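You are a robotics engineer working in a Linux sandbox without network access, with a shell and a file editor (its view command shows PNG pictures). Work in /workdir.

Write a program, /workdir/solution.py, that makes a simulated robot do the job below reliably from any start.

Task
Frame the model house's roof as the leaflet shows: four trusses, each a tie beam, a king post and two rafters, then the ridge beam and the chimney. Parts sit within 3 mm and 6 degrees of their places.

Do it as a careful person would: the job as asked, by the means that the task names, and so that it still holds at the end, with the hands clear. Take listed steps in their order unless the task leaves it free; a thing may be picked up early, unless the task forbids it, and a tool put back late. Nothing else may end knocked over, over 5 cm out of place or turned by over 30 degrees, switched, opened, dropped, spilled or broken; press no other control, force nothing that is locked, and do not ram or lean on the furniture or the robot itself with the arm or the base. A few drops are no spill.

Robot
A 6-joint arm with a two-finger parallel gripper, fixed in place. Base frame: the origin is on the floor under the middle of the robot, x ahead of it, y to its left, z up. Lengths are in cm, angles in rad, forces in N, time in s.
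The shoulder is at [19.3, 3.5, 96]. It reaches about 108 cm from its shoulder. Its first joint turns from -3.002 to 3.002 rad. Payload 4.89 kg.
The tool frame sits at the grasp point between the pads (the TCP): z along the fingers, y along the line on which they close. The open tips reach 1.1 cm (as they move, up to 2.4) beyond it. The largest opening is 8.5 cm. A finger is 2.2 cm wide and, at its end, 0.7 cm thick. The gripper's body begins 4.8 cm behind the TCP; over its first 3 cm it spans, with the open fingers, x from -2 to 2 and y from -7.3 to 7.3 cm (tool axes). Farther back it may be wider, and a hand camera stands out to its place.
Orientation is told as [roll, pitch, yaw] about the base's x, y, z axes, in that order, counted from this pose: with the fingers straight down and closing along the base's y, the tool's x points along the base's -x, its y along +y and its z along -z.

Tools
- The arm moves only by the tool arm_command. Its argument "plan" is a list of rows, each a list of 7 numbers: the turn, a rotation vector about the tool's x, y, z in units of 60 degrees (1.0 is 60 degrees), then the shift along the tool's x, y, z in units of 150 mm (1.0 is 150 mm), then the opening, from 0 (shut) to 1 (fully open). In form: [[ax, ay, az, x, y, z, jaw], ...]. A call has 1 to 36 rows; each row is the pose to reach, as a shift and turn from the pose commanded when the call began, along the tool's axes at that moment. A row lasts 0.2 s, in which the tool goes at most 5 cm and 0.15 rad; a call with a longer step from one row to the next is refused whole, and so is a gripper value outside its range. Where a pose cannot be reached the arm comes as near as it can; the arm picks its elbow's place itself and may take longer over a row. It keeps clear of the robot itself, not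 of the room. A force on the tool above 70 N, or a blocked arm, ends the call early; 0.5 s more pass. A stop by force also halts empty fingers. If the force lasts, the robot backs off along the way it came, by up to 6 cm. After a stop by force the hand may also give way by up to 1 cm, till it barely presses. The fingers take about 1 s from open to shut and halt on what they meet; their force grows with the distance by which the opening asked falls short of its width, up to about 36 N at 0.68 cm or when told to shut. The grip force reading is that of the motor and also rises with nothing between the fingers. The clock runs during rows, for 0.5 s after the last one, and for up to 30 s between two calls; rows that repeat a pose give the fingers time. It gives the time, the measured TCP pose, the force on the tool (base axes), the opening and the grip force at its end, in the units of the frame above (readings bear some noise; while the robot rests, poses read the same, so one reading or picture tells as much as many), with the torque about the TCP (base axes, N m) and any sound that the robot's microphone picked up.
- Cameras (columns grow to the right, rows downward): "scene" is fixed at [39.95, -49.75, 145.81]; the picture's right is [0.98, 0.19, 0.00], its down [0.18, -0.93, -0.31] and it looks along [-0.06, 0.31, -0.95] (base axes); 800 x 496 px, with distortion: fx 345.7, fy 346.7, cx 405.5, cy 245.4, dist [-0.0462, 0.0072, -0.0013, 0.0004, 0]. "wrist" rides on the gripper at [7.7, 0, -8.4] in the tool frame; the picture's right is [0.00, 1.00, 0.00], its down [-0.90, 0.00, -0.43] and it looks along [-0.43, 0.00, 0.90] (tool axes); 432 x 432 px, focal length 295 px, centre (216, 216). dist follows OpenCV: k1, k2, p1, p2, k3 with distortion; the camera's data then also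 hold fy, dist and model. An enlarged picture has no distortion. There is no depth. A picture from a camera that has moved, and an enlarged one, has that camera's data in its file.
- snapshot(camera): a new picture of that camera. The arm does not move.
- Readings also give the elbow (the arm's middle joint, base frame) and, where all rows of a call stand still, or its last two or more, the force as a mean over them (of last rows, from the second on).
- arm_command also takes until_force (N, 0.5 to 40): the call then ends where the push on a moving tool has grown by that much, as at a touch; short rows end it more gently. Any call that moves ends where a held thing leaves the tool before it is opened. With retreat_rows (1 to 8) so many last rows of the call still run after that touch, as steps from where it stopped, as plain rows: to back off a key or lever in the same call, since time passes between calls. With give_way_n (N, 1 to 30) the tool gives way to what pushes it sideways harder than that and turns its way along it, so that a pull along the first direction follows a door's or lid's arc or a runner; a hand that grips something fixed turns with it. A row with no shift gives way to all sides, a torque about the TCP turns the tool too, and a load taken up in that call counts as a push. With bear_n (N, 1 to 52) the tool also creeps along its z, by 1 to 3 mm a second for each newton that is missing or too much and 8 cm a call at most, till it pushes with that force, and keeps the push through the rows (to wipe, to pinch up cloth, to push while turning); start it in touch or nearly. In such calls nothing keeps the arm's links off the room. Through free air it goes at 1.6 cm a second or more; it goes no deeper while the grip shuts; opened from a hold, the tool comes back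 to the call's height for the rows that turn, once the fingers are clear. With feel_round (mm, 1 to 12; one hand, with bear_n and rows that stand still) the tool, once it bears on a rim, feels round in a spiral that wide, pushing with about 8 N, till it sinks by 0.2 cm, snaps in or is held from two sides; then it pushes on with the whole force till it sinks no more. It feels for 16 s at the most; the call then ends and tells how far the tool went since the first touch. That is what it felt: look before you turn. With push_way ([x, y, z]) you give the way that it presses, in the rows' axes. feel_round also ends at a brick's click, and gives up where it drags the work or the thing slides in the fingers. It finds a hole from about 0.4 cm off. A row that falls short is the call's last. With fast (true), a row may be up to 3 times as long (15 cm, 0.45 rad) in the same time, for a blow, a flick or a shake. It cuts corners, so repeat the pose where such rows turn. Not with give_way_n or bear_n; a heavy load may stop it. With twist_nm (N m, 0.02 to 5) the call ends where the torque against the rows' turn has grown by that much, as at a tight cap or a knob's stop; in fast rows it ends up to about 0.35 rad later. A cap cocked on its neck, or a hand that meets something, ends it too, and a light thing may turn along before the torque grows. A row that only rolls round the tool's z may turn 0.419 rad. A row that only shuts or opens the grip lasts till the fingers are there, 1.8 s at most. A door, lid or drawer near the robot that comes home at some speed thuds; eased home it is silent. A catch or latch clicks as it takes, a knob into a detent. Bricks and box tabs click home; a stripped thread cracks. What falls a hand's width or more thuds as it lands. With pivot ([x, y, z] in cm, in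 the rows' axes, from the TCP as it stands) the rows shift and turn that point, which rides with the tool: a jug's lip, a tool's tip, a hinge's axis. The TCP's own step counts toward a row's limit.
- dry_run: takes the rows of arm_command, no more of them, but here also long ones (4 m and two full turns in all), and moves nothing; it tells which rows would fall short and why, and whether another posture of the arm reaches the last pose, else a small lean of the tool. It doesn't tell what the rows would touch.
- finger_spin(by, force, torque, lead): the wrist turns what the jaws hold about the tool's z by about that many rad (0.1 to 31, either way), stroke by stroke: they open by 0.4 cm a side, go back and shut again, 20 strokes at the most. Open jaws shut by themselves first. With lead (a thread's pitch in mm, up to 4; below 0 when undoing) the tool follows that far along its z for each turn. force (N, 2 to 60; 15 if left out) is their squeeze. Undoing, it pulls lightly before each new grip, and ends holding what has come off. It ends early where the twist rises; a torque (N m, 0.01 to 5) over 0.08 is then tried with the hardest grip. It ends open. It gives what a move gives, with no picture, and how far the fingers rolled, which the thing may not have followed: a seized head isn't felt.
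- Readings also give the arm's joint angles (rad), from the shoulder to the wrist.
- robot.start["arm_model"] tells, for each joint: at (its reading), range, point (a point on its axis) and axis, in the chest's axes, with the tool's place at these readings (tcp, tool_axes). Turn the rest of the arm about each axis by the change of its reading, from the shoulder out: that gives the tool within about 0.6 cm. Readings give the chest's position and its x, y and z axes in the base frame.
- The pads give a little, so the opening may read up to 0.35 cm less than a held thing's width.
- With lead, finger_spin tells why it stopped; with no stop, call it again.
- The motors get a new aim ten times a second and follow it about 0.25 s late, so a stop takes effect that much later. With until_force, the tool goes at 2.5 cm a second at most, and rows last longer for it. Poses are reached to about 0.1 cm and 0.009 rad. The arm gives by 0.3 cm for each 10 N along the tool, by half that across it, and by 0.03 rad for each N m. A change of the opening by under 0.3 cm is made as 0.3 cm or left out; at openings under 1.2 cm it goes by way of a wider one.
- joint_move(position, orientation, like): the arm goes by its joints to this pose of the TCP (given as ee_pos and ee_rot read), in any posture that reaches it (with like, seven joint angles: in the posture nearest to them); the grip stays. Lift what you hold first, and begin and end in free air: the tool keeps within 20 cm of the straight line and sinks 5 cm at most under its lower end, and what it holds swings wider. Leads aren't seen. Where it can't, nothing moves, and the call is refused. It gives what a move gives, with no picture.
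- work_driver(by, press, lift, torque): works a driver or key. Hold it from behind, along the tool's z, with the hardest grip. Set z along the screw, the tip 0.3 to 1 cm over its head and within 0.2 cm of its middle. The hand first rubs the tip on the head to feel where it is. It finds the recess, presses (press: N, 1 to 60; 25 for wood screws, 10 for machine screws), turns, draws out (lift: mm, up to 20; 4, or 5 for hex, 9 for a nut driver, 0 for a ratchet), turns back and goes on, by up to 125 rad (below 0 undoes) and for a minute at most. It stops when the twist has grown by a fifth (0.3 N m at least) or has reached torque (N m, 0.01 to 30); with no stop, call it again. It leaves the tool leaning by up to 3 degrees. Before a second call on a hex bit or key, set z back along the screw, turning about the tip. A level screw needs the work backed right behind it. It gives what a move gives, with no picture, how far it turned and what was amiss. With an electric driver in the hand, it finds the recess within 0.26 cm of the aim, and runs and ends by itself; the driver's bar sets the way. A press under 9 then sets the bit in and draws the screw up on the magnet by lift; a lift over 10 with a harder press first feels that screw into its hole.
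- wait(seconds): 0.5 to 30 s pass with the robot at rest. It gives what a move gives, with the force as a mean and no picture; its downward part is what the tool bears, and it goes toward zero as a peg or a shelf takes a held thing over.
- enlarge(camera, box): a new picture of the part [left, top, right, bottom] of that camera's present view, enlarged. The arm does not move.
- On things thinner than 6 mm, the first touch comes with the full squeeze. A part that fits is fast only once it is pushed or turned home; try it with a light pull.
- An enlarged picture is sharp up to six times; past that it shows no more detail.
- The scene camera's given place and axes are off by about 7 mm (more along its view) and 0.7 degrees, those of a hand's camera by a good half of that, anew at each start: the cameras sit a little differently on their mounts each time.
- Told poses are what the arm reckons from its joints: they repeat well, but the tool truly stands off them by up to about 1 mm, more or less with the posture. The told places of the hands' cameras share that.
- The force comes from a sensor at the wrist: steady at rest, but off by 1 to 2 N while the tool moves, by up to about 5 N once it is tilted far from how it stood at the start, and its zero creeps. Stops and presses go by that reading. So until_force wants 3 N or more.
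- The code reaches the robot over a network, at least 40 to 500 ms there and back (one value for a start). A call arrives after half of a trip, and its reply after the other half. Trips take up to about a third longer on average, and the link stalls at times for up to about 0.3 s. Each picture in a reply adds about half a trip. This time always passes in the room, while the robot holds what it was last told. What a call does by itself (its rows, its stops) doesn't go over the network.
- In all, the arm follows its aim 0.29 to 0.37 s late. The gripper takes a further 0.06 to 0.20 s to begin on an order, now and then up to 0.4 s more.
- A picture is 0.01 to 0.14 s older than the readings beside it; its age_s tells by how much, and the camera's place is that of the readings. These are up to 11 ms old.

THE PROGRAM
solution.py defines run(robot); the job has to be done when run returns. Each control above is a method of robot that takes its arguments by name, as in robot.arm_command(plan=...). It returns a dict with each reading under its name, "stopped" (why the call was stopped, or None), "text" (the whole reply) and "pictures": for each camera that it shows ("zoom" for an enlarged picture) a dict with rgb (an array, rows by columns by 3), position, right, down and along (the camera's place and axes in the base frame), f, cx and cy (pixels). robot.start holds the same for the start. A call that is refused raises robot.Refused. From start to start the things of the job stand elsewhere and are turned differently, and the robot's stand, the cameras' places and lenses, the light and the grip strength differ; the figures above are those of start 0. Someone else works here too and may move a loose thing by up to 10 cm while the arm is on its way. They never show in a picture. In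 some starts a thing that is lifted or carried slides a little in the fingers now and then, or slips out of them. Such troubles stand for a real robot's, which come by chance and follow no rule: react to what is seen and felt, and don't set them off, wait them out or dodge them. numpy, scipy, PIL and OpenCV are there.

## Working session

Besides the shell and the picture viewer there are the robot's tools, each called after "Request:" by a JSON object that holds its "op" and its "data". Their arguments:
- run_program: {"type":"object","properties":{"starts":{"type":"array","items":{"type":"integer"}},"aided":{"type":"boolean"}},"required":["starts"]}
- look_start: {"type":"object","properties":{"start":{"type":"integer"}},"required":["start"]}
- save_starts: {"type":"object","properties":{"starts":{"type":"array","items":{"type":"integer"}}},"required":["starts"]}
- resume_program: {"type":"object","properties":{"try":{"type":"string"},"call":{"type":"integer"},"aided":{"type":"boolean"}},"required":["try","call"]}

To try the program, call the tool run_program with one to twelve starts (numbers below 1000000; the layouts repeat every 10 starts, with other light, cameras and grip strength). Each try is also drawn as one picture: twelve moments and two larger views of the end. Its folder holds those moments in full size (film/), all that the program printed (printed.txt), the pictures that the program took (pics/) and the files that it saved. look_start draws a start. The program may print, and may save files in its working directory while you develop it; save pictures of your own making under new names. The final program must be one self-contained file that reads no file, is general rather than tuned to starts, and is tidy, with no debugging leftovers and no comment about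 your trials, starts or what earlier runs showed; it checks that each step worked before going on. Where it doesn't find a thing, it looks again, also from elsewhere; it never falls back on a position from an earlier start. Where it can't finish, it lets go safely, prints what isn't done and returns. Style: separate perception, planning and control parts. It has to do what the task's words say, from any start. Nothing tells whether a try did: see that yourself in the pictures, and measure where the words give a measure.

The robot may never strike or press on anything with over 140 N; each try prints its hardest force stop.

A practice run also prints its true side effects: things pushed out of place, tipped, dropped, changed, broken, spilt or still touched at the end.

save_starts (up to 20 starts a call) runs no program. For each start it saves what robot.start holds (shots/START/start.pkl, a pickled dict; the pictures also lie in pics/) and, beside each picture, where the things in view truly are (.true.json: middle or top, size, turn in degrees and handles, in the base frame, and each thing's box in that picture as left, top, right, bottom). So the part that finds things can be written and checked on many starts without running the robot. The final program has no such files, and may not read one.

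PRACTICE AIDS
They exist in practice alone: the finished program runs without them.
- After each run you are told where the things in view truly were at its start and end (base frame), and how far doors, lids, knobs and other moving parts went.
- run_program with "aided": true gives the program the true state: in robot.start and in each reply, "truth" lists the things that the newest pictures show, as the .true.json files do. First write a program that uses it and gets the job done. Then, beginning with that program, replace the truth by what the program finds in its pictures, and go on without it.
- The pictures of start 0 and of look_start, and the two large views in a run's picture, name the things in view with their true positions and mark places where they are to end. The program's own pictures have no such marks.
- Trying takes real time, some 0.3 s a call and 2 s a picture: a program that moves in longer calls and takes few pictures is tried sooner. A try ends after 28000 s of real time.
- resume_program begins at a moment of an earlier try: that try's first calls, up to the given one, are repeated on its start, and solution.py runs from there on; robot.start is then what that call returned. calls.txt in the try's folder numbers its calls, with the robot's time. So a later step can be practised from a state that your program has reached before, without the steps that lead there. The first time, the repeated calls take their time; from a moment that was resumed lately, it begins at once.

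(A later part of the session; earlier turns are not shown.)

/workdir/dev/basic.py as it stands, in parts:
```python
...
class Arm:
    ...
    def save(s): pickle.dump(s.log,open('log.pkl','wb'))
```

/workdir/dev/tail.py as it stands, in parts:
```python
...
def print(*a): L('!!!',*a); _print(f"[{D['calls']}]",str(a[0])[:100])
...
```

Request:
{"op": "run_program", "data": {"starts": [100,101,102,103,104,105,106,107,108,109]}}

```text
start 100: the program ran to its end; ended at 1486 s after 665 calls; force stops 0; side effects: none; picture: runs/042_start100/film.png
truly, at the start (base frame, cm): model house middle [63.5, -10.0, 77.8], turned -90.0 degrees; rafter middle [73.6, 8.1, 75.2], turned 121.0 degrees; rafter middle [48.6, 12.3, 74.7], turned 59.0 degrees; rafter middle [63.4, 14.6, 77.2], turned 90.0 degrees; rafter middle [80.7, -12.9, 74.7], turned 27.0 degrees; rafter middle [45.3, 15.9, 74.7], turned -91.0 degrees; rafter middle [64.6, 31.2, 77.2], turned -49.0 degrees; rafter middle [48.9, 29.4, 75.3], turned 145.0 degrees; rafter middle [81.0, 37.6, 74.7], turned -26.0 degrees; tie beam middle [60.3, -35.3, 74.7], turned -3.0 degrees; king post middle [53.9, -51.4, 79.5], turned -100.0 degrees; tie beam middle [46.0, -35.7, 74.7], turned -88.0 degrees; king post middle [58.6, -52.2, 79.5], turned -100.0 degrees; tie beam middle [82.0, -42.0, 74.7], turned -85.0 degrees; king post middle [63.2, -53.1, 79.5], turned -100.0 degrees; tie beam middle [66.1, -42.4, 74.7], turned 3.0 degrees
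truly, at the end (base frame, cm): model house middle [63.5, -10.0, 77.8], turned -90.0 degrees; rafter middle [54.5, -6.0, 83.2], turned 90.0 degrees; rafter middle [60.5, -17.3, 83.2], turned -90.0 degrees; rafter middle [60.5, -6.1, 83.2], turned 90.0 degrees; rafter middle [54.5, -17.3, 83.2], turned -90.0 degrees; rafter middle [66.5, -17.3, 83.2], turned -90.0 degrees; rafter middle [66.5, -6.1, 83.2], turned 90.0 degrees; rafter middle [72.5, -6.1, 83.2], turned 90.0 degrees; rafter middle [72.5, -17.3, 83.2], turned -90.0 degrees; tie beam middle [54.5, -11.7, 79.9], turned 90.0 degrees; king post middle [54.5, -11.7, 84.3], turned -90.0 degrees; tie beam middle [60.5, -11.7, 79.9], turned -90.0 degrees; king post middle [60.5, -11.7, 84.3], turned -90.0 degrees; tie beam middle [72.5, -11.7, 79.9], turned -90.0 degrees; king post middle [66.5, -11.7, 84.3], turned -90.0 degrees; tie beam middle [66.5, -11.7, 79.9], turned 90.0 degrees
Trying again: a rafter is not where it was.
Trying again: the fingers met something on their way to a rafter.
Trying again: the fingers met something on their way to a rafter.
Trying again: the fingers met something on their way to a rafter.
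The roof is framed.

start 101: the program ran to its end; ended at 1776 s after 764 calls; force stops 0; side effects: none; picture: runs/042_start101/film.png
truly, at the start (base frame, cm): model house middle [62.2, 46.6, 77.8], turned 140.0 degrees; rafter middle [30.4, 48.5, 75.2], turned -95.0 degrees; rafter middle [40.7, 43.4, 74.7], turned -45.0 degrees; rafter middle [41.5, 64.6, 75.3], turned 103.0 degrees; rafter middle [15.6, 53.7, 74.7], turned -22.0 degrees; rafter middle [15.9, 79.0, 74.7], turned -70.0 degrees; rafter middle [19.9, 61.2, 75.3], turned -6.0 degrees; rafter middle [32.5, 82.2, 74.7], turned -112.0 degrees; rafter middle [37.8, 73.3, 75.1], turned 87.0 degrees; tie beam middle [69.1, 29.7, 74.7], turned 43.0 degrees; king post middle [81.3, 13.6, 79.5], turned -42.0 degrees; tie beam middle [68.7, 22.3, 74.7], turned 52.0 degrees; king post middle [84.5, 17.0, 79.5], turned -42.0 degrees; tie beam middle [73.8, 18.2, 74.7], turned 59.0 degrees; king post middle [87.7, 20.5, 79.5], turned -42.0 degrees; tie beam middle [90.4, 8.0, 74.7], turned 63.0 degrees
truly, at the end (base frame, cm): model house middle [62.1, 46.6, 77.8], turned 140.0 degrees; rafter middle [50.6, 44.5, 83.2], turned 140.0 degrees; rafter middle [54.5, 49.1, 83.2], turned 140.0 degrees; rafter middle [62.3, 58.2, 83.2], turned 139.0 degrees; rafter middle [70.9, 50.9, 83.2], turned -40.0 degrees; rafter middle [67.0, 46.4, 83.2], turned -41.0 degrees; rafter middle [58.4, 53.7, 83.2], turned 140.0 degrees; rafter middle [63.1, 41.8, 83.2], turned -40.0 degrees; rafter middle [59.2, 37.2, 83.2], turned -40.0 degrees; tie beam middle [54.9, 40.9, 79.9], turned -40.0 degrees; king post middle [54.9, 40.8, 84.3], turned 139.0 degrees; tie beam middle [66.7, 54.5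, 79.9], turned -40.0 degrees; king post middle [58.8, 45.4, 84.3], turned 140.0 degrees; tie beam middle [62.7, 50.1, 79.9], turned -40.0 degrees; king post middle [62.7, 50.1, 84.3], turned 140.0 degrees; tie beam middle [58.8, 45.4, 79.9], turned -40.0 degrees
Trying again: a part slipped out of the fingers.
Trying again: a part slipped out of the fingers.
The roof is framed.

start 102: the program ran to its end; ended at 1707 s after 678 calls; force stops 0; side effects: none; picture: runs/042_start102/film.png
truly, at the start (base frame, cm): model house middle [46.4, 45.7, 77.8], turned 46.0 degrees; rafter middle [12.6, 59.6, 75.3], turned -141.0 degrees; rafter middle [42.9, 67.0, 74.7], turned -125.0 degrees; rafter middle [26.0, 51.2, 74.7], turned 74.0 degrees; rafter middle [34.4, 68.9, 74.7], turned 62.0 degrees; rafter middle [2.8, 62.8, 74.7], turned 142.0 degrees; rafter middle [10.8, 72.1, 77.2], turned -45.0 degrees; rafter middle [14.1, 75.5, 77.2], turned -45.0 degrees; rafter middle [20.2, 85.1, 75.0], turned 41.0 degrees; tie beam middle [53.4, 32.9, 74.7], turned 45.0 degrees; king post middle [59.6, 5.8, 79.5], turned -49.0 degrees; tie beam middle [69.1, 49.5, 74.7], turned 119.0 degrees; king post middle [63.1, 8.9, 79.5], turned -49.0 degrees; tie beam middle [56.6, 28.6, 74.7], turned -132.0 degrees; king post middle [66.7, 12.0, 79.5], turned -49.0 degrees; tie beam middle [58.7, 17.9, 74.7], turned 43.0 degrees
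truly, at the end (base frame, cm): model house middle [46.4, 45.7, 77.8], turned 46.0 degrees; rafter middle [50.2, 36.7, 83.2], turned -134.0 degrees; rafter middle [49.3, 53.1, 83.2], turned 46.0 degrees; rafter middle [58.0, 44.8, 83.2], turned 47.0 degrees; rafter middle [44.9, 57.3, 83.2], turned 46.0 degrees; rafter middle [37.2, 49.1, 83.2], turned -134.0 degrees; rafter middle [41.5, 45.0, 83.2], turned -134.0 degrees; rafter middle [45.8, 40.8, 83.2], turned -134.0 degrees; rafter middle [53.7, 48.9, 83.2], turned 47.0 degrees; tie beam middle [54.1, 40.7, 79.9], turned 46.0 degrees; king post middle [41.0, 53.2, 84.3], turned 47.0 degrees; tie beam middle [45.4, 49.0, 79.9], turned -134.0 degrees; king post middle [45.4, 49.1, 84.3], turned -134.0 degrees; tie beam middle [49.8, 44.9, 79.9], turned -134.0 degrees; king post middle [49.8, 44.9, 84.3], turned 46.0 degrees; tie beam middle [41.0, 53.2, 79.9], turned -134.0 degrees
The roof is framed.

start 103: the program ran to its end; ended at 1331 s after 582 calls; force stops 0; side effects: none; picture: runs/042_start103/film.png
truly, at the start (base frame, cm): model house middle [46.0, 56.9, 77.8], turned -42.0 degrees; rafter middle [57.7, 67.4, 74.7], turned 106.0 degrees; rafter middle [26.3, 68.8, 77.2], turned 127.0 degrees; rafter middle [38.7, 81.8, 75.0], turned -7.0 degrees; rafter middle [31.4, 74.7, 75.8], turned 81.0 degrees; rafter middle [14.9, 89.9, 74.7], turned -161.0 degrees; rafter middle [19.4, 61.9, 74.7], turned 134.0 degrees; rafter middle [12.9, 61.4, 74.7], turned 123.0 degrees; rafter middle [31.3, 96.8, 75.1], turned 98.0 degrees; tie beam middle [56.2, 41.7, 74.7], turned 46.0 degrees; king post middle [77.8, 22.5, 79.5], turned -27.0 degrees; tie beam middle [64.7,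 39.9, 74.7], turned 31.0 degrees; king post middle [80.0, 26.7, 79.5], turned -27.0 degrees; tie beam middle [59.6, 22.1, 74.7], turned 144.0 degrees; king post middle [82.1, 30.9, 79.5], turned -27.0 degrees; tie beam middle [76.3, 40.8, 74.7], turned 37.0 degrees
truly, at the end (base frame, cm): model house middle [46.0, 56.9, 77.8], turned -42.0 degrees; rafter middle [57.6, 58.5, 83.2], turned -42.0 degrees; rafter middle [41.2, 57.3, 83.2], turned 138.0 degrees; rafter middle [45.4, 45.3, 83.2], turned -43.0 degrees; rafter middle [37.1, 52.9, 83.2], turned 138.0 degrees; rafter middle [49.5, 49.7, 83.2], turned -42.0 degrees; rafter middle [45.2, 61.7, 83.2], turned 138.0 degrees; rafter middle [49.2, 66.1, 83.2], turned 138.0 degrees; rafter middle [53.5, 54.1, 83.2], turned -42.0 degrees; tie beam middle [41.3, 49.1, 79.9], turned 138.0 degrees; king post middle [53.4, 62.3, 84.3], turned 138.0 degrees; tie beam middle [45.3, 53.5, 79.9], turned -42.0 degrees; king post middle [49.3, 57.9, 84.3], turned -44.0 degrees; tie beam middle [53.3, 62.3, 79.9], turned -42.0 degrees; king post middle [45.3, 53.5, 84.3], turned -42.0 degrees; tie beam middle [49.3, 57.9, 79.9], turned 138.0 degrees
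Trying again: a rafter lies otherwise than thought.
Trying again: a part slipped out of the fingers.
The roof is framed.

start 104: the program ran to its end; ended at 1892 s after 764 calls; force stops 0; side effects: none; picture: runs/042_start104/film.png
truly, at the start (base frame, cm): model house middle [55.5, 48.5, 77.8], turned -45.0 degrees; rafter middle [23.6, 55.9, 74.7], turned 132.0 degrees; rafter middle [35.1, 45.8, 74.7], turned 121.0 degrees; rafter middle [31.9, 61.4, 75.8], turned 5.0 degrees; rafter middle [62.3, 69.0, 74.7], turned -24.0 degrees; rafter middle [13.1, 74.8, 74.7], turned 22.0 degrees; rafter middle [43.7, 82.1, 74.7], turned -168.0 degrees; rafter middle [27.9, 71.9, 75.3], turned -51.0 degrees; rafter middle [54.1, 81.7, 74.7], turned 42.0 degrees; tie beam middle [62.1, 29.2, 74.7], turned 41.0 degrees; king post middle [78.6, 13.0, 79.5], turned -47.0 degrees; tie beam middle [74.7, 31.3, 74.7], turned -126.0 degrees; king post middle [82.0, 16.2, 79.5], turned -47.0 degrees; tie beam middle [84.1, 46.3, 74.7], turned 132.0 degrees; king post middle [85.5, 19.4, 79.5], turned -47.0 degrees; tie beam middle [79.4, 24.9, 74.7], turned 37.0 degrees
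truly, at the end (base frame, cm): model house middle [58.3, 48.1, 77.8], turned -45.0 degrees; rafter middle [62.0, 57.2, 83.2], turned 135.0 degrees; rafter middle [57.7, 53.0, 83.2], turned 135.0 degrees; rafter middle [49.3, 44.5, 83.2], turned 135.0 degrees; rafter middle [61.5, 40.8, 83.2], turned -45.0 degrees; rafter middle [57.3, 36.5, 83.2], turned -45.0 degrees; rafter middle [70.0, 49.3, 83.2], turned -45.0 degrees; rafter middle [53.5, 48.7, 83.2], turned 136.0 degrees; rafter middle [65.7, 45.0, 83.2], turned -45.0 degrees; tie beam middle [53.3, 40.5, 79.9], turned -45.0 degrees; king post middle [66.0, 53.3, 84.3], turned 135.0 degrees; tie beam middle [57.5, 44.7, 79.9], turned 135.0 degrees; king post middle [57.5, 44.8, 84.3], turned 135.0 degrees; tie beam middle [61.7, 49.0, 79.9], turned -45.0 degrees; king post middle [53.2, 40.5, 84.3], turned -45.0 degrees; tie beam middle [66.0, 53.2, 79.9], turned 135.0 degrees
Trying again: the fingers met something on their way to a tie.
Trying again: the house may have moved.
The roof is framed.

start 105: the program ran to its end; ended at 1972 s after 785 calls; force stops 0; side effects: none; picture: runs/042_start105/film.png
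truly, at the start (base frame, cm): model house middle [59.7, 44.2, 77.8], turned -46.0 degrees; rafter middle [19.0, 57.5, 74.7], turned 121.0 degrees; rafter middle [44.3, 80.2, 74.7], turned 10.0 degrees; rafter middle [48.7, 58.5, 74.7], turned 14.0 degrees; rafter middle [57.9, 69.2, 74.7], turned 44.0 degrees; rafter middle [39.8, 80.0, 75.1], turned -174.0 degrees; rafter middle [17.5, 56.1, 74.7], turned 117.0 degrees; rafter middle [22.8, 78.8, 74.7], turned -10.0 degrees; rafter middle [50.8, 75.5, 74.7], turned 92.0 degrees; tie beam middle [62.1, 19.1, 74.7], turned 140.0 degrees; king post middle [81.9, 18.8, 79.5], turned -61.0 degrees; tie beam middle [75.9, 31.9, 74.7], turned 65.0 degrees; king post middle [86.0, 21.0, 79.5], turned -61.0 degrees; tie beam middle [77.6, 22.8, 74.7], turned 45.0 degrees; king post middle [90.1, 23.3, 79.5], turned -61.0 degrees; tie beam middle [101.3, 18.0, 74.7], turned -143.0 degrees
truly, at the end (base frame, cm): model house middle [59.7, 44.2, 77.8], turned -46.0 degrees; rafter middle [66.9, 40.9, 83.2], turned -46.0 degrees; rafter middle [62.6, 36.7, 83.2], turned -46.0 degrees; rafter middle [63.5, 53.1, 83.2], turned 134.0 degrees; rafter middle [50.5, 40.8, 83.2], turned 134.0 degrees; rafter middle [58.2, 32.6, 83.2], turned -47.0 degrees; rafter middle [71.3, 45.0, 83.2], turned -46.0 degrees; rafter middle [54.8, 44.9, 83.2], turned 133.0 degrees; rafter middle [59.1, 49.0, 83.2], turned 133.0 degrees; tie beam middle [58.7, 40.8, 79.9], turned -46.0 degrees; king post middle [54.3, 36.7, 84.3], turned 134.0 degrees; tie beam middle [54.3, 36.7, 79.9], turned 134.0 degrees; king post middle [58.7, 40.8, 84.3], turned -47.0 degrees; tie beam middle [63.0, 45.0, 79.9], turned 134.0 degrees; king post middle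 [63.0, 44.9, 84.3], turned 133.0 degrees; tie beam middle [67.4, 49.1, 79.9], turned -46.0 degrees
Trying again: a rafter is not where it was.
Trying again: a rafter is not where it was.
Trying again: a rafter lies otherwise than thought.
Trying again: the rafter does not go into its place.
Trying again: a chimney is not where it was.
The roof is framed.

start 106: the program ran to its end; ended at 2167 s after 1001 calls; force stops 0; side effects: none; picture: runs/042_start106/film.png
truly, at the start (base frame, cm): model house middle [52.2, 43.9, 77.8], turned -42.0 degrees; rafter middle [24.4, 48.9, 74.7], turned -49.0 degrees; rafter middle [35.6, 52.8, 75.0], turned 38.0 degrees; rafter middle [56.5, 61.8, 74.7], turned 83.0 degrees; rafter middle [27.6, 57.8, 75.3], turned -164.0 degrees; rafter middle [11.6, 63.0, 74.7], turned -143.0 degrees; rafter middle [21.3, 69.9, 77.2], turned -48.0 degrees; rafter middle [19.4, 80.3, 74.7], turned -165.0 degrees; rafter middle [22.8, 71.9, 75.3], turned 0.0 degrees; tie beam middle [61.4, 26.8, 74.7], turned -144.0 degrees; king post middle [76.0, 0.8, 79.5], turned -25.0 degrees; tie beam middle [64.8, 20.2, 74.7], turned 49.0 degrees; king post middle [78.0, 5.1, 79.5], turned -25.0 degrees; tie beam middle [73.7, 20.0, 74.7], turned -126.0 degrees; king post middle [80.0, 9.4, 79.5], turned -25.0 degrees; tie beam middle [81.3, 40.8, 74.7], turned -62.0 degrees
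truly, at the end (base frame, cm): model house middle [52.2, 43.9, 77.8], turned -42.0 degrees; rafter middle [51.7, 32.3, 83.2], turned -42.0 degrees; rafter middle [59.7, 41.2, 83.2], turned -43.0 degrees; rafter middle [63.8, 45.6, 83.2], turned -43.0 degrees; rafter middle [43.3, 39.9, 83.2], turned 138.0 degrees; rafter middle [55.4, 53.2, 83.2], turned 138.0 degrees; rafter middle [47.4, 44.3, 83.2], turned 138.0 degrees; rafter middle [55.7, 36.7, 83.2], turned -42.0 degrees; rafter middle [51.4, 48.8, 83.2], turned 138.0 degrees; tie beam middle [47.5, 36.1, 79.9], turned 138.0 degrees; king post middle [59.6, 49.4, 84.3], turned -42.0 degrees; tie beam middle [51.5, 40.5, 79.9], turned -42.0 degrees; king post middle [55.6, 45.0, 84.3], turned -42.0 degrees; tie beam middle [59.6, 49.4, 79.9], turned 138.0 degrees; king post middle [51.5, 40.5, 84.3], turned -42.0 degrees; tie beam middle [55.6, 45.0, 79.9], turned 138.0 degrees
Trying again: the rafter does not go into its place.
Trying again: the rafter does not go into its place.
Trying again: the rafter does not go into its place.
Trying again: the hand has no room to put the rafter down.
Trying again: the hand has no room to put the rafter down.
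The roof is framed.

start 107: the program ran to its end; ended at 1396 s after 641 calls; force stops 0; side effects: none; picture: runs/042_start107/film.png
truly, at the start (base frame, cm): model house middle [38.8, 49.6, 77.8], turned -43.0 degrees; rafter middle [38.9, 76.5, 74.7], turned -123.0 degrees; rafter middle [19.8, 64.6, 75.3], turned -73.0 degrees; rafter middle [23.0, 64.3, 77.2], turned 138.0 degrees; rafter middle [51.3, 64.1, 74.7], turned 35.0 degrees; rafter middle [21.6, 92.8, 74.7], turned -119.0 degrees; rafter middle [-3.0, 80.2, 74.7], turned 25.0 degrees; rafter middle [-0.9, 61.3, 74.7], turned -23.0 degrees; rafter middle [13.0, 79.4, 75.8], turned 37.0 degrees; tie beam middle [55.5, 30.6, 74.7], turned 74.0 degrees; king post middle [61.1, 13.3, 79.5], turned -53.0 degrees; tie beam middle [48.5, 14.6, 74.7], turned -35.0 degrees; king post middle [64.9, 16.1, 79.5], turned -53.0 degrees; tie beam middle [63.8, 49.3, 74.7], turned -46.0 degrees; king post middle [68.6, 19.0, 79.5], turned -53.0 degrees; tie beam middle [64.2, 25.2, 74.7], turned 43.0 degrees
truly, at the end (base frame, cm): model house middle [38.8, 49.6, 77.8], turned -43.0 degrees; rafter middle [46.3, 46.7, 83.2], turned -43.0 degrees; rafter middle [38.0, 38.0, 83.2], turned -43.0 degrees; rafter middle [29.8, 45.7, 83.2], turned 137.0 degrees; rafter middle [33.9, 50.0, 83.2], turned 136.0 degrees; rafter middle [42.1, 58.8, 83.2], turned 137.0 degrees; rafter middle [42.2, 42.3, 83.2], turned -43.0 degrees; rafter middle [38.0, 54.4, 83.2], turned 137.0 degrees; rafter middle [50.3, 51.0, 83.2], turned -43.0 degrees; tie beam middle [38.0, 46.1, 79.9], turned -43.0 degrees; king post middle [38.0, 46.2, 84.3], turned -42.0 degrees; tie beam middle [46.3,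 54.9, 79.9], turned -43.0 degrees; king post middle [33.9, 41.8, 84.3], turned -44.0 degrees; tie beam middle [33.9, 41.8, 79.9], turned 137.0 degrees; king post middle [42.1, 50.5, 84.3], turned -42.0 degrees; tie beam middle [42.1, 50.5, 79.9], turned -43.0 degrees
Trying again: the fingers met something on their way to a rafter.
The roof is framed.

start 108: the program ran to its end; ended at 1615 s after 734 calls; force stops 0; side effects: none; picture: runs/042_start108/film.png
truly, at the start (base frame, cm): model house middle [57.3, -15.3, 77.8], turned -90.0 degrees; rafter middle [57.4, 7.1, 75.3], turned 164.0 degrees; rafter middle [44.3, 11.9, 74.7], turned -101.0 degrees; rafter middle [77.5, -11.2, 74.7], turned 17.0 degrees; rafter middle [90.6, 18.3, 74.7], turned -91.0 degrees; rafter middle [43.9, 25.0, 75.1], turned -121.0 degrees; rafter middle [59.7, 21.6, 75.3], turned -86.0 degrees; rafter middle [39.4, 11.8, 74.7], turned -89.0 degrees; rafter middle [75.6, 24.2, 74.7], turned -142.0 degrees; tie beam middle [56.6, -32.0, 74.7], turned 6.0 degrees; king post middle [50.9, -61.6, 79.5], turned -83.0 degrees; tie beam middle [77.9, -46.5, 74.7], turned -100.0 degrees; king post middle [55.6, -61.0, 79.5], turned -83.0 degrees; tie beam middle [41.1, -53.8, 74.7], turned 101.0 degrees; king post middle [60.2, -60.5, 79.5], turned -83.0 degrees; tie beam middle [62.1, -46.5, 74.7], turned 3.0 degrees
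truly, at the end (base frame, cm): model house middle [57.3, -15.3, 77.8], turned -90.0 degrees; rafter middle [48.2, -22.6, 83.2], turned -91.0 degrees; rafter middle [54.3, -11.4, 83.2], turned 89.0 degrees; rafter middle [60.3, -22.8, 83.2], turned -91.0 degrees; rafter middle [66.2, -22.8, 83.2], turned -90.0 degrees; rafter middle [54.2, -22.7, 83.2], turned -91.0 degrees; rafter middle [48.4, -11.4, 83.2], turned 90.0 degrees; rafter middle [60.3, -11.5, 83.2], turned 89.0 degrees; rafter middle [66.3, -11.5, 83.2], turned 89.0 degrees; tie beam middle [48.3, -17.0, 79.9], turned 89.0 degrees; king post middle [66.2, -17.1, 84.3], turned -91.0 degrees; tie beam middle [60.2, -17.1, 79.9], turned 90.0 degrees; king post middle [60.3, -17.1, 84.3], turned 89.0 degrees; tie beam middle [66.3, -17.2, 79.9], turned -91.0 degrees; king post middle [54.3, -17.0, 84.3], turned 89.0 degrees; tie beam middle [54.3, -17.0, 79.9], turned 89.0 degrees
Trying again: a part slipped out of the fingers.
Trying again: a part slipped out of the fingers.
Trying again: a part slipped out of the fingers.
The roof is framed.

start 109: the program ran to its end; ended at 2486 s after 1002 calls; force stops 0; side effects: none; picture: runs/042_start109/film.png
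truly, at the start (base frame, cm): model house middle [52.3, 56.3, 77.8], turned -40.0 degrees; rafter middle [15.0, 67.0, 74.7], turned 59.0 degrees; rafter middle [30.0, 88.9, 75.3], turned -42.0 degrees; rafter middle [59.0, 80.2, 74.7], turned -46.0 degrees; rafter middle [48.6, 90.9, 74.7], turned 87.0 degrees; rafter middle [26.7, 94.4, 75.3], turned -171.0 degrees; rafter middle [18.6, 86.1, 77.2], turned -44.0 degrees; rafter middle [21.9, 89.5, 77.2], turned -44.0 degrees; rafter middle [14.0, 91.2, 75.1], turned -149.0 degrees; tie beam middle [65.7, 43.3, 74.7], turned 44.0 degrees; king post middle [77.3, 24.1, 79.5], turned -70.0 degrees; tie beam middle [67.2, 40.3, 74.7], turned 45.0 degrees; king post middle [81.7, 25.7, 79.5], turned -70.0 degrees; tie beam middle [69.9, 37.5, 74.7], turned 43.0 degrees; king post middle [86.1, 27.3, 79.5], turned -70.0 degrees; tie beam middle [69.8, 27.5, 74.7], turned 46.0 degrees
truly, at the end (base frame, cm): model house middle [52.3, 56.3, 77.8], turned -40.0 degrees; rafter middle [55.1, 65.7, 83.2], turned 140.0 degrees; rafter middle [51.3, 61.1, 83.2], turned 140.0 degrees; rafter middle [59.8, 53.8, 83.2], turned -41.0 degrees; rafter middle [63.7, 58.4, 83.2], turned -41.0 degrees; rafter middle [52.1, 44.7, 83.2], turned -41.0 degrees; rafter middle [43.5, 52.0, 83.2], turned 140.0 degrees; rafter middle [47.4, 56.5, 83.2], turned 140.0 degrees; rafter middle [55.9, 49.3, 83.2], turned -40.0 degrees; tie beam middle [47.8, 48.3, 79.9], turned 140.0 degrees; king post middle [47.8, 48.3, 84.3], turned -40.0 degrees; tie beam middle [51.7, 52.9, 79.9], turned -40.0 degrees; king post middle [51.6, 52.9, 84.3], turned 140.0 degrees; tie beam middle [55.5, 57.5, 79.9], turned 140.0 degrees; king post middle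 [55.6, 57.5, 84.3], turned 140.0 degrees; tie beam middle [59.4, 62.0, 79.9], turned -40.0 degrees
Trying again: a part slipped out of the fingers.
Trying again: the hand has no room to put the rafter down.
Trying again: the hand has no room to put the rafter down.
Trying again: the rafter does not go into its place.
Trying again: the rafter does not go into its place.
Trying again: the arm was stopped on its way.
Trying again: a part slipped out of the fingers.
Trying again: a part slipped out of the fingers.
Trying again: the hand has no room to put the rafter down.
Trying again: the rafter does not go into its place.
The roof is framed.
```

```bash
cd /workdir && cat > dev/m42.py <<'EOF'
import numpy as np
R={100:((63.5,-10,-90),[(54.5,-6),(60.5,-17.3),(60.5,-6.1),(54.5,-17.3),(66.5,-17.3),(66.5,-6.1),(72.5,-6.1),(72.5,-17.3)],[(54.5,-11.7),(60.5,-11.7),(72.5,-11.7),(66.5,-11.7)]),
101:((62.1,46.6,139.7),[(50.6,44.5),(54.5,49.1),(62.3,58.2),(70.9,50.9),(67,46.4),(58.4,53.7),(63.1,41.8),(59.2,37.2)],[(54.9,40.9),(54.9,40.8),(66.7,54.5),(58.8,45.4),(62.7,50.1)]),
102:((46.4,45.7,46),[(50.2,36.7),(49.3,53.1),(58,44.8),(44.9,57.3),(37.2,49.1),(41.5,45),(45.8,40.8),(53.7,48.9)],[(54.1,40.7),(41,53.2),(45.4,49),(45.4,49.1),(49.8,44.9)]),
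103:((46,56.9,-42),[(57.6,58.5),(41.2,57.3),(45.4,45.3),(37.1,52.9),(49.5,49.7),(45.2,61.7),(49.2,66.1),(53.5,54.1)],[(41.3,49.1),(53.4,62.3),(45.3,53.5),(49.3,57.9),(53.3,62.3)]),
104:((58.3,48.1,-45),[(62,57.2),(57.7,53),(49.3,44.5),(61.5,40.8),(57.3,36.5),(70,49.3),(53.5,48.7),(65.7,45)],[(53.3,40.5),(66,53.3),(57.5,44.7),(57.5,44.8),(61.7,49),(53.2,40.5),(66,53.2)]),
105:((59.7,44.2,-46),[(66.9,40.9),(62.6,36.7),(63.5,53.1),(50.5,40.8),(58.2,32.6),(71.3,45),(54.8,44.9),(59.1,49)],[(58.7,40.8),(54.3,36.7),(63,45),(63,44.9),(67.4,49.1)]),
106:((52.2,43.9,-42),[(51.7,32.3),(59.7,41.2),(63.8,45.6),(43.3,39.9),(55.4,53.2),(47.4,44.3),(55.7,36.7),(51.4,48.8)],[(47.5,36.1),(59.6,49.4),(51.5,40.5),(55.6,45)]),
107:((38.8,49.6,-43),[(46.3,46.7),(38,38),(29.8,45.7),(33.9,50),(42.1,58.8),(42.2,42.3),(38,54.4),(50.3,51)],[(38,46.1),(38,46.2),(46.3,54.9),(33.9,41.8),(42.1,50.5)]),
108:((57.3,-15.3,-90.4),[(48.2,-22.6),(54.3,-11.4),(60.3,-22.8),(66.2,-22.8),(54.2,-22.7),(48.4,-11.4),(60.3,-11.5),(66.3,-11.5)],[(48.3,-17),(66.2,-17.1),(60.2,-17.1),(60.3,-17.1),(66.3,-17.2),(54.3,-17)]),
109:((52.3,56.3,-40),[(55.1,65.7),(51.3,61.1),(59.8,53.8),(63.7,58.4),(52.1,44.7),(43.5,52),(47.4,56.5),(55.9,49.3)],[(47.8,48.3),(51.7,52.9),(51.6,52.9),(55.5,57.5),(55.6,57.5),(59.4,62)])}
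for s,((x,y,a),raf,mid) in R.items():
    a=np.radians(a); M=np.array([[np.cos(a),np.sin(a)],[-np.sin(a),np.cos(a)]])
    loc=lambda p:(np.array(p)-(x,y))@M.T+(-1.75,0)
    P=np.array([(sx*5.625,t) for sx in(-1,1) for t in(-9,-3,3,9)]); Q=np.array([(0,t) for t in(-9,-3,3,9)])
    d=np.linalg.norm(loc(raf)[:,None]-P,axis=2); e=np.linalg.norm(loc(mid)[:,None]-Q,axis=2)
    print(s,'rafters %.2f'%d.min(1).max(),len(set(d.argmin(1))),'ties/posts %.2f'%e.min(1).max(),len(set(e.argmin(1))))
EOF
python3 dev/m42.py; ls runs/042_start100 runs/042_start100/film; python3 - <<'EOF'
import glob
from PIL import Image, ImageDraw
W=Image.new('RGB',(6*330,5*330))
for i,s in enumerate(range(100,110)):
    fs=sorted(glob.glob(f'/workdir/runs/042_start{s}/pics/*.png'), key=lambda f:int(f.split('/')[-1].split('_')[0]))[-3:]
    for j,f in enumerate(fs):
        im=Image.open(f).convert('RGB').resize((330,330)); ImageDraw.Draw(im).text((4,4),f'{s} '+f.split('/')[-1],fill='red')
        W.paste(im,(((i%2)*3+j)*330,(i//2)*330))
W.save('/workdir/v/end42.png')
EOF
```

```text
100 rafters 0.13 8 ties/posts 0.05 4
101 rafters 0.06 8 ties/posts 0.15 4
102 rafters 0.16 8 ties/posts 0.14 4
103 rafters 0.18 8 ties/posts 0.14 4
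104 rafters 0.15 8 ties/posts 0.13 4
105 rafters 0.16 8 ties/posts 0.15 4
106 rafters 0.11 8 ties/posts 0.10 4
107 rafters 0.16 8 ties/posts 0.12 4
108 rafters 0.12 8 ties/posts 0.09 4
109 rafters 0.13 8 ties/posts 0.11 4
runs/042_start100:
calls.txt
film
film.png
pics
printed.txt
solution.py

runs/042_start100/film:
00_0s.png
01_35s.png
02_105s.png
03_162s.png
04_227s.png
05_361s.png
06_500s.png
07_769s.png
08_898s.png
09_1064s.png
10_1323s.png
11_1486s.png
```

View /workdir/v/end42.png

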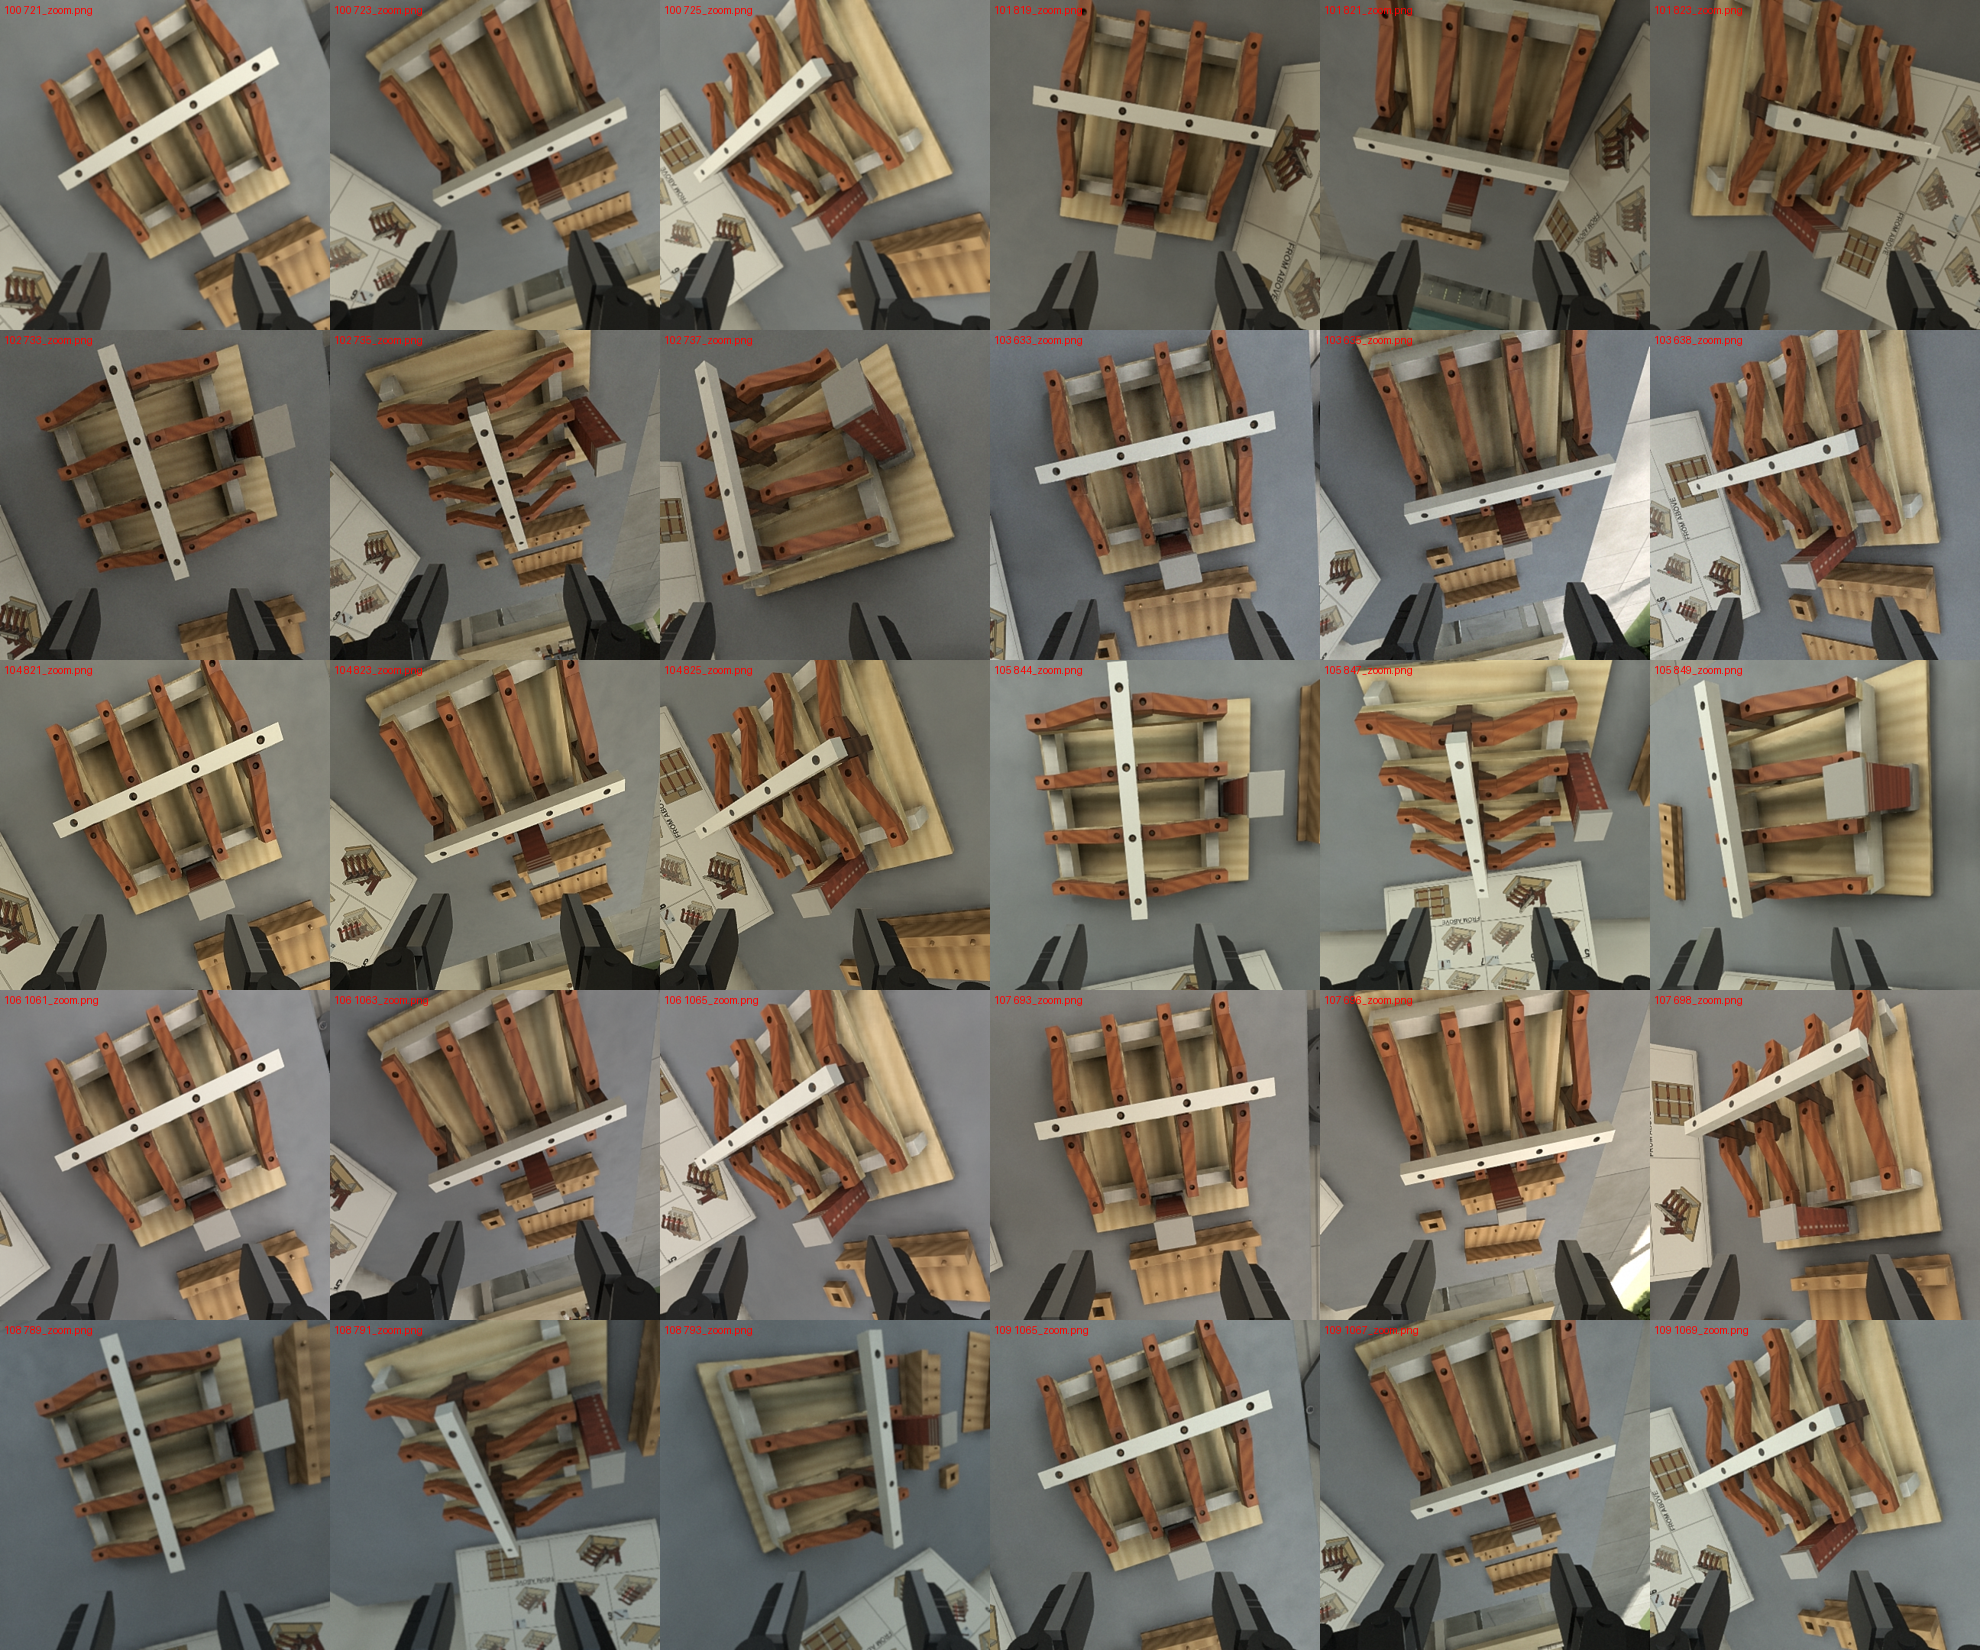

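```bash
cd /workdir && cat dev/ev.py; head -5 runs/042_start109/calls.txt; grep -n -i -E "stop|block|touch|fell|left|thud" runs/042_start109/calls.txt | cut -c1-220 | head -70
```

```text
import glob,os,json,sys
from PIL import Image,ImageDraw
os.chdir('/workdir'); run,t0,t1=sys.argv[1],float(sys.argv[2]),float(sys.argv[3]); cols=int(sys.argv[4]) if len(sys.argv)>4 else 10
calls=[l.split() for l in open(f'runs/{run}/calls.txt') if l.split() and l.split()[-1] in('enlarge','snapshot')]
fs=sorted(glob.glob(f'runs/{run}/pics/*.png'),key=lambda f:int(os.path.basename(f).split('_')[0]))
fs=[f for f in fs if not os.path.basename(f).startswith('000')]
sel=[(c,f) for c,f in zip(calls,fs) if t0<float(c[1])<t1][:60]; w=min(432,1900//cols)
M=Image.new('RGB',(cols*w,-(-len(sel)//cols)*w))
for i,(c,f) in enumerate(sel):
    im=Image.open(f).convert('RGB').resize((w,w)); ImageDraw.Draw(im).text((2,2),f'c{c[0]} {c[1]}s {os.path.basename(f)[:3]}',fill=(255,255,0)); M.paste(im,(i%cols*w,i//cols*w))
M.save('v/ev.png')
1 3.0 s arm_command
2 3.3 s snapshot
3 6.0 s arm_command
4 6.2 s snapshot
5 10.8 s arm_command
```

```bash
cd /workdir && cat src/60_control.py; sed -n 1,70p runs/042_start104/calls.txt | cut -c1-200
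```

```text
# ======================================================================================================
# Control
# ======================================================================================================

MAX_ROWS, ROW_SHIFT, ROW_TURN = 36, 4.4, 0.13
GUARD_FORCE = 12.0


class Setback(Exception):
    """A step did not work out. The scene holds what is known of the outcome, so the job can go on from there."""


class Slip(Setback):
    """What the fingers held has left them."""


class NoWay(Setback):
    """The arm has no clear way to a pose, and has not set out for it."""


def eased(poses):
    """Rows along closely spaced poses that ease in and out, in as many runs as their number calls for."""
    effort = np.cumsum([0] + [max(np.divide(apart(A, B), (ROW_SHIFT, ROW_TURN))) + 1e-9
                              for A, B in zip(poses[:-1], poses[1:])])
    runs = int(np.ceil(effort[-1] / (MAX_ROWS - 3)))
    length = effort[-1] / runs
    rows = np.arange(int(np.ceil(length)) + 2) + 0.5
    speed = np.minimum(1, np.minimum(rows, len(rows) - rows) / 2)
    for run in range(runs):
        marks = np.interp(length * (run + np.cumsum(speed) / speed.sum()), effort, np.arange(len(poses)))
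        yield [blend(poses[int(k)], poses[min(int(k) + 1, len(poses) - 1)], k % 1) for k in marks]


class Arm:
    """Sends moves to the robot, and keeps its last readings and the aim from which the next rows count."""

    def __init__(self, robot):
        self.robot, self.reading = robot, robot.start
        self.aim, self.doubt, self.opening, self.held_width = self.tool, 0.5, min(self.gap, FULL_GAP), 0.0

    @property
    def tool(self):
        turned = Rotation.from_euler("xyz", self.reading["ee_rot"]).as_matrix()
        return pose(turned, self.reading["ee_pos"]) @ DOWN

    @property
    def gap(self):
        return self.reading["finger_gap"]

    def send(self, poses, **options):
        """One call; tells whether the tool got to the last of the poses."""
        back = inv(self.aim)
        plan = [[*(rotation_vector(back @ T) / (60 * DEG)).tolist(), *((back @ T)[:3, 3] / 15).tolist(),
                 float(self.opening / FULL_GAP)] for T in poses]
        self.reading = self.robot.arm_command(plan=plan, **options)
        if self.gap < self.held_width - 0.6:
            self.lose_aim()
            raise Slip("a part slipped out of the fingers")
        distance, angle = apart(self.tool, poses[-1])
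        if self.reading["stopped"] or distance > 0.6 or angle > 0.04:
            self.lose_aim()
            return False
        if apart(self.aim, poses[-1])[0] > 0.5:
            self.aim, self.doubt = blend(poses[-1], self.tool, self.doubt), max(0.2, self.doubt / (1 + self.doubt))
        else:
            self.aim = poses[-1]
        return True

    def lose_aim(self):
        """After a stop the aim is only known to be near the tool; the next moves tell it better."""
        self.aim, self.doubt = self.tool, 0.9

    def follow(self, legs, safe_height):
        """Goes along legs of closely spaced poses; tells whether it got to the end.

        A leg that ends below the safe height stops at a touch, unless it leads upwards.
        """
        calls, start = [], self.aim
        for leg in legs:
            guarded = leg[-1][2, 3] < min(safe_height, start[2, 3] + 0.5 * apart(start, leg[-1])[0])
            options = {"until_force": GUARD_FORCE} if guarded else {}
            for rows in eased([start, *leg]):
                if calls and calls[-1][1] == options and len(calls[-1][0]) + len(rows) <= MAX_ROWS:
                    calls[-1][0].extend(rows)
                else:
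                    calls.append((rows, options))
            start = leg[-1]
        return all(self.send(rows, **options) for rows, options in calls)

    def feel(self, *targets, force=4.0, step=0.5):
        """Goes from target to target in short rows until something resists; tells whether it got to the last."""
        poses = [T for A, B in zip((self.aim, *targets), targets) for T in straight(A, B, step, 0.04)]
        return all(self.send(poses[k:k + MAX_ROWS], until_force=force) for k in range(0, len(poses), MAX_ROWS))

    def rise(self, height):
        return height <= 0 or self.feel(shift(0, 0, height) @ self.aim, force=20)

    def draw_back(self, distance):
        return self.feel(self.aim @ shift(0, 0, -distance), force=8)

    def press(self, T, force, step):
        """Pushes down to T; tells by how much the upward force grew, and the torque about the pads' axis."""
        before = self.reading
        self.feel(T, force=force, step=step)
        force, torque = (np.subtract(self.reading[name], before[name]) for name in ("wrist_force", "wrist_torque"))
        return force[2], abs(torque @ T[:3, 1])

    def feel_round(self):
        """Bears down on a rim and feels round for the hole."""
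        self.send([self.aim] * 2, bear_n=8.0, feel_round=3.0, push_way=(-self.aim[2, :3]).tolist())
        self.lose_aim()

    def rub(self, T, force):
        """Goes straight to T while bearing down on what lies under the fingertips."""
        self.send([self.aim] * 4 + straight(self.aim, T, 0.4), bear_n=force, push_way=(-self.aim[2, :3]).tolist())
        self.lose_aim()

    def grip(self, opening):
        self.opening, self.held_width = opening, 0.0
        self.send([self.aim] * 3)

    def photograph(self, zoom, centre):
        if zoom < 1.15:
            return self.robot.snapshot(camera="wrist")["pictures"]["wrist"]
        half = 216 / zoom
        u, v = np.clip(centre, half, 432 - half).tolist()
        return self.robot.enlarge(camera="wrist", box=[u - half, v - half, u + half, v + half])["pictures"]["zoom"]
1 2.1 s arm_command
2 2.4 s snapshot
3 5.3 s arm_command
4 5.7 s snapshot
5 8.8 s arm_command
6 9.2 s snapshot
7 12.6 s arm_command
8 12.9 s snapshot
9 16.9 s arm_command
10 17.3 s enlarge
11 20.1 s arm_command
12 20.4 s enlarge
13 23.8 s arm_command
14 24.1 s enlarge
15 28.5 s arm_command
16 28.9 s enlarge
17 32.4 s arm_command
18 32.8 s snapshot
19 35.6 s arm_command
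20 35.9 s snapshot
21 38.7 s arm_command
22 39.0 s snapshot
23 41.8 s arm_command
24 42.2 s snapshot
25 45.0 s arm_command
26 45.3 s snapshot
27 47.9 s arm_command
28 48.2 s snapshot
29 51.1 s arm_command
30 51.4 s snapshot
31 54.2 s arm_command
32 54.6 s snapshot
33 57.4 s arm_command
34 57.7 s snapshot
35 60.7 s arm_command
36 61.0 s snapshot
37 63.2 s arm_command
38 63.5 s snapshot
39 66.2 s arm_command
40 66.5 s snapshot
41 69.3 s arm_command
42 69.7 s snapshot
43 72.5 s arm_command
44 72.8 s snapshot
45 75.4 s arm_command
46 75.8 s snapshot
47 113.1 s arm_command
48 117.2 s arm_command
49 117.5 s enlarge
50 121.4 s arm_command
51 125.2 s arm_command
52 129.3 s arm_command
53 129.6 s enlarge
54 132.4 s arm_command
55 132.8 s enlarge
56 140.7 s arm_command
57 141.0 s enlarge
58 145.2 s arm_command
59 147.3 s arm_command
60 149.5 s arm_command
61 151.3 s arm_command
62 158.4 s arm_command
63 158.8 s snapshot
64 162.1 s arm_command
65 164.6 s arm_command
66 165.0 s enlarge
67 167.8 s arm_command
68 168.1 s enlarge
69 171.3 s arm_command
70 171.7 s enlarge
```

```bash
cd /workdir && python3 dev/ev.py 042_start104 60 260 7 && cp v/ev.png v/ev104.png
```

```text
(no output)
```

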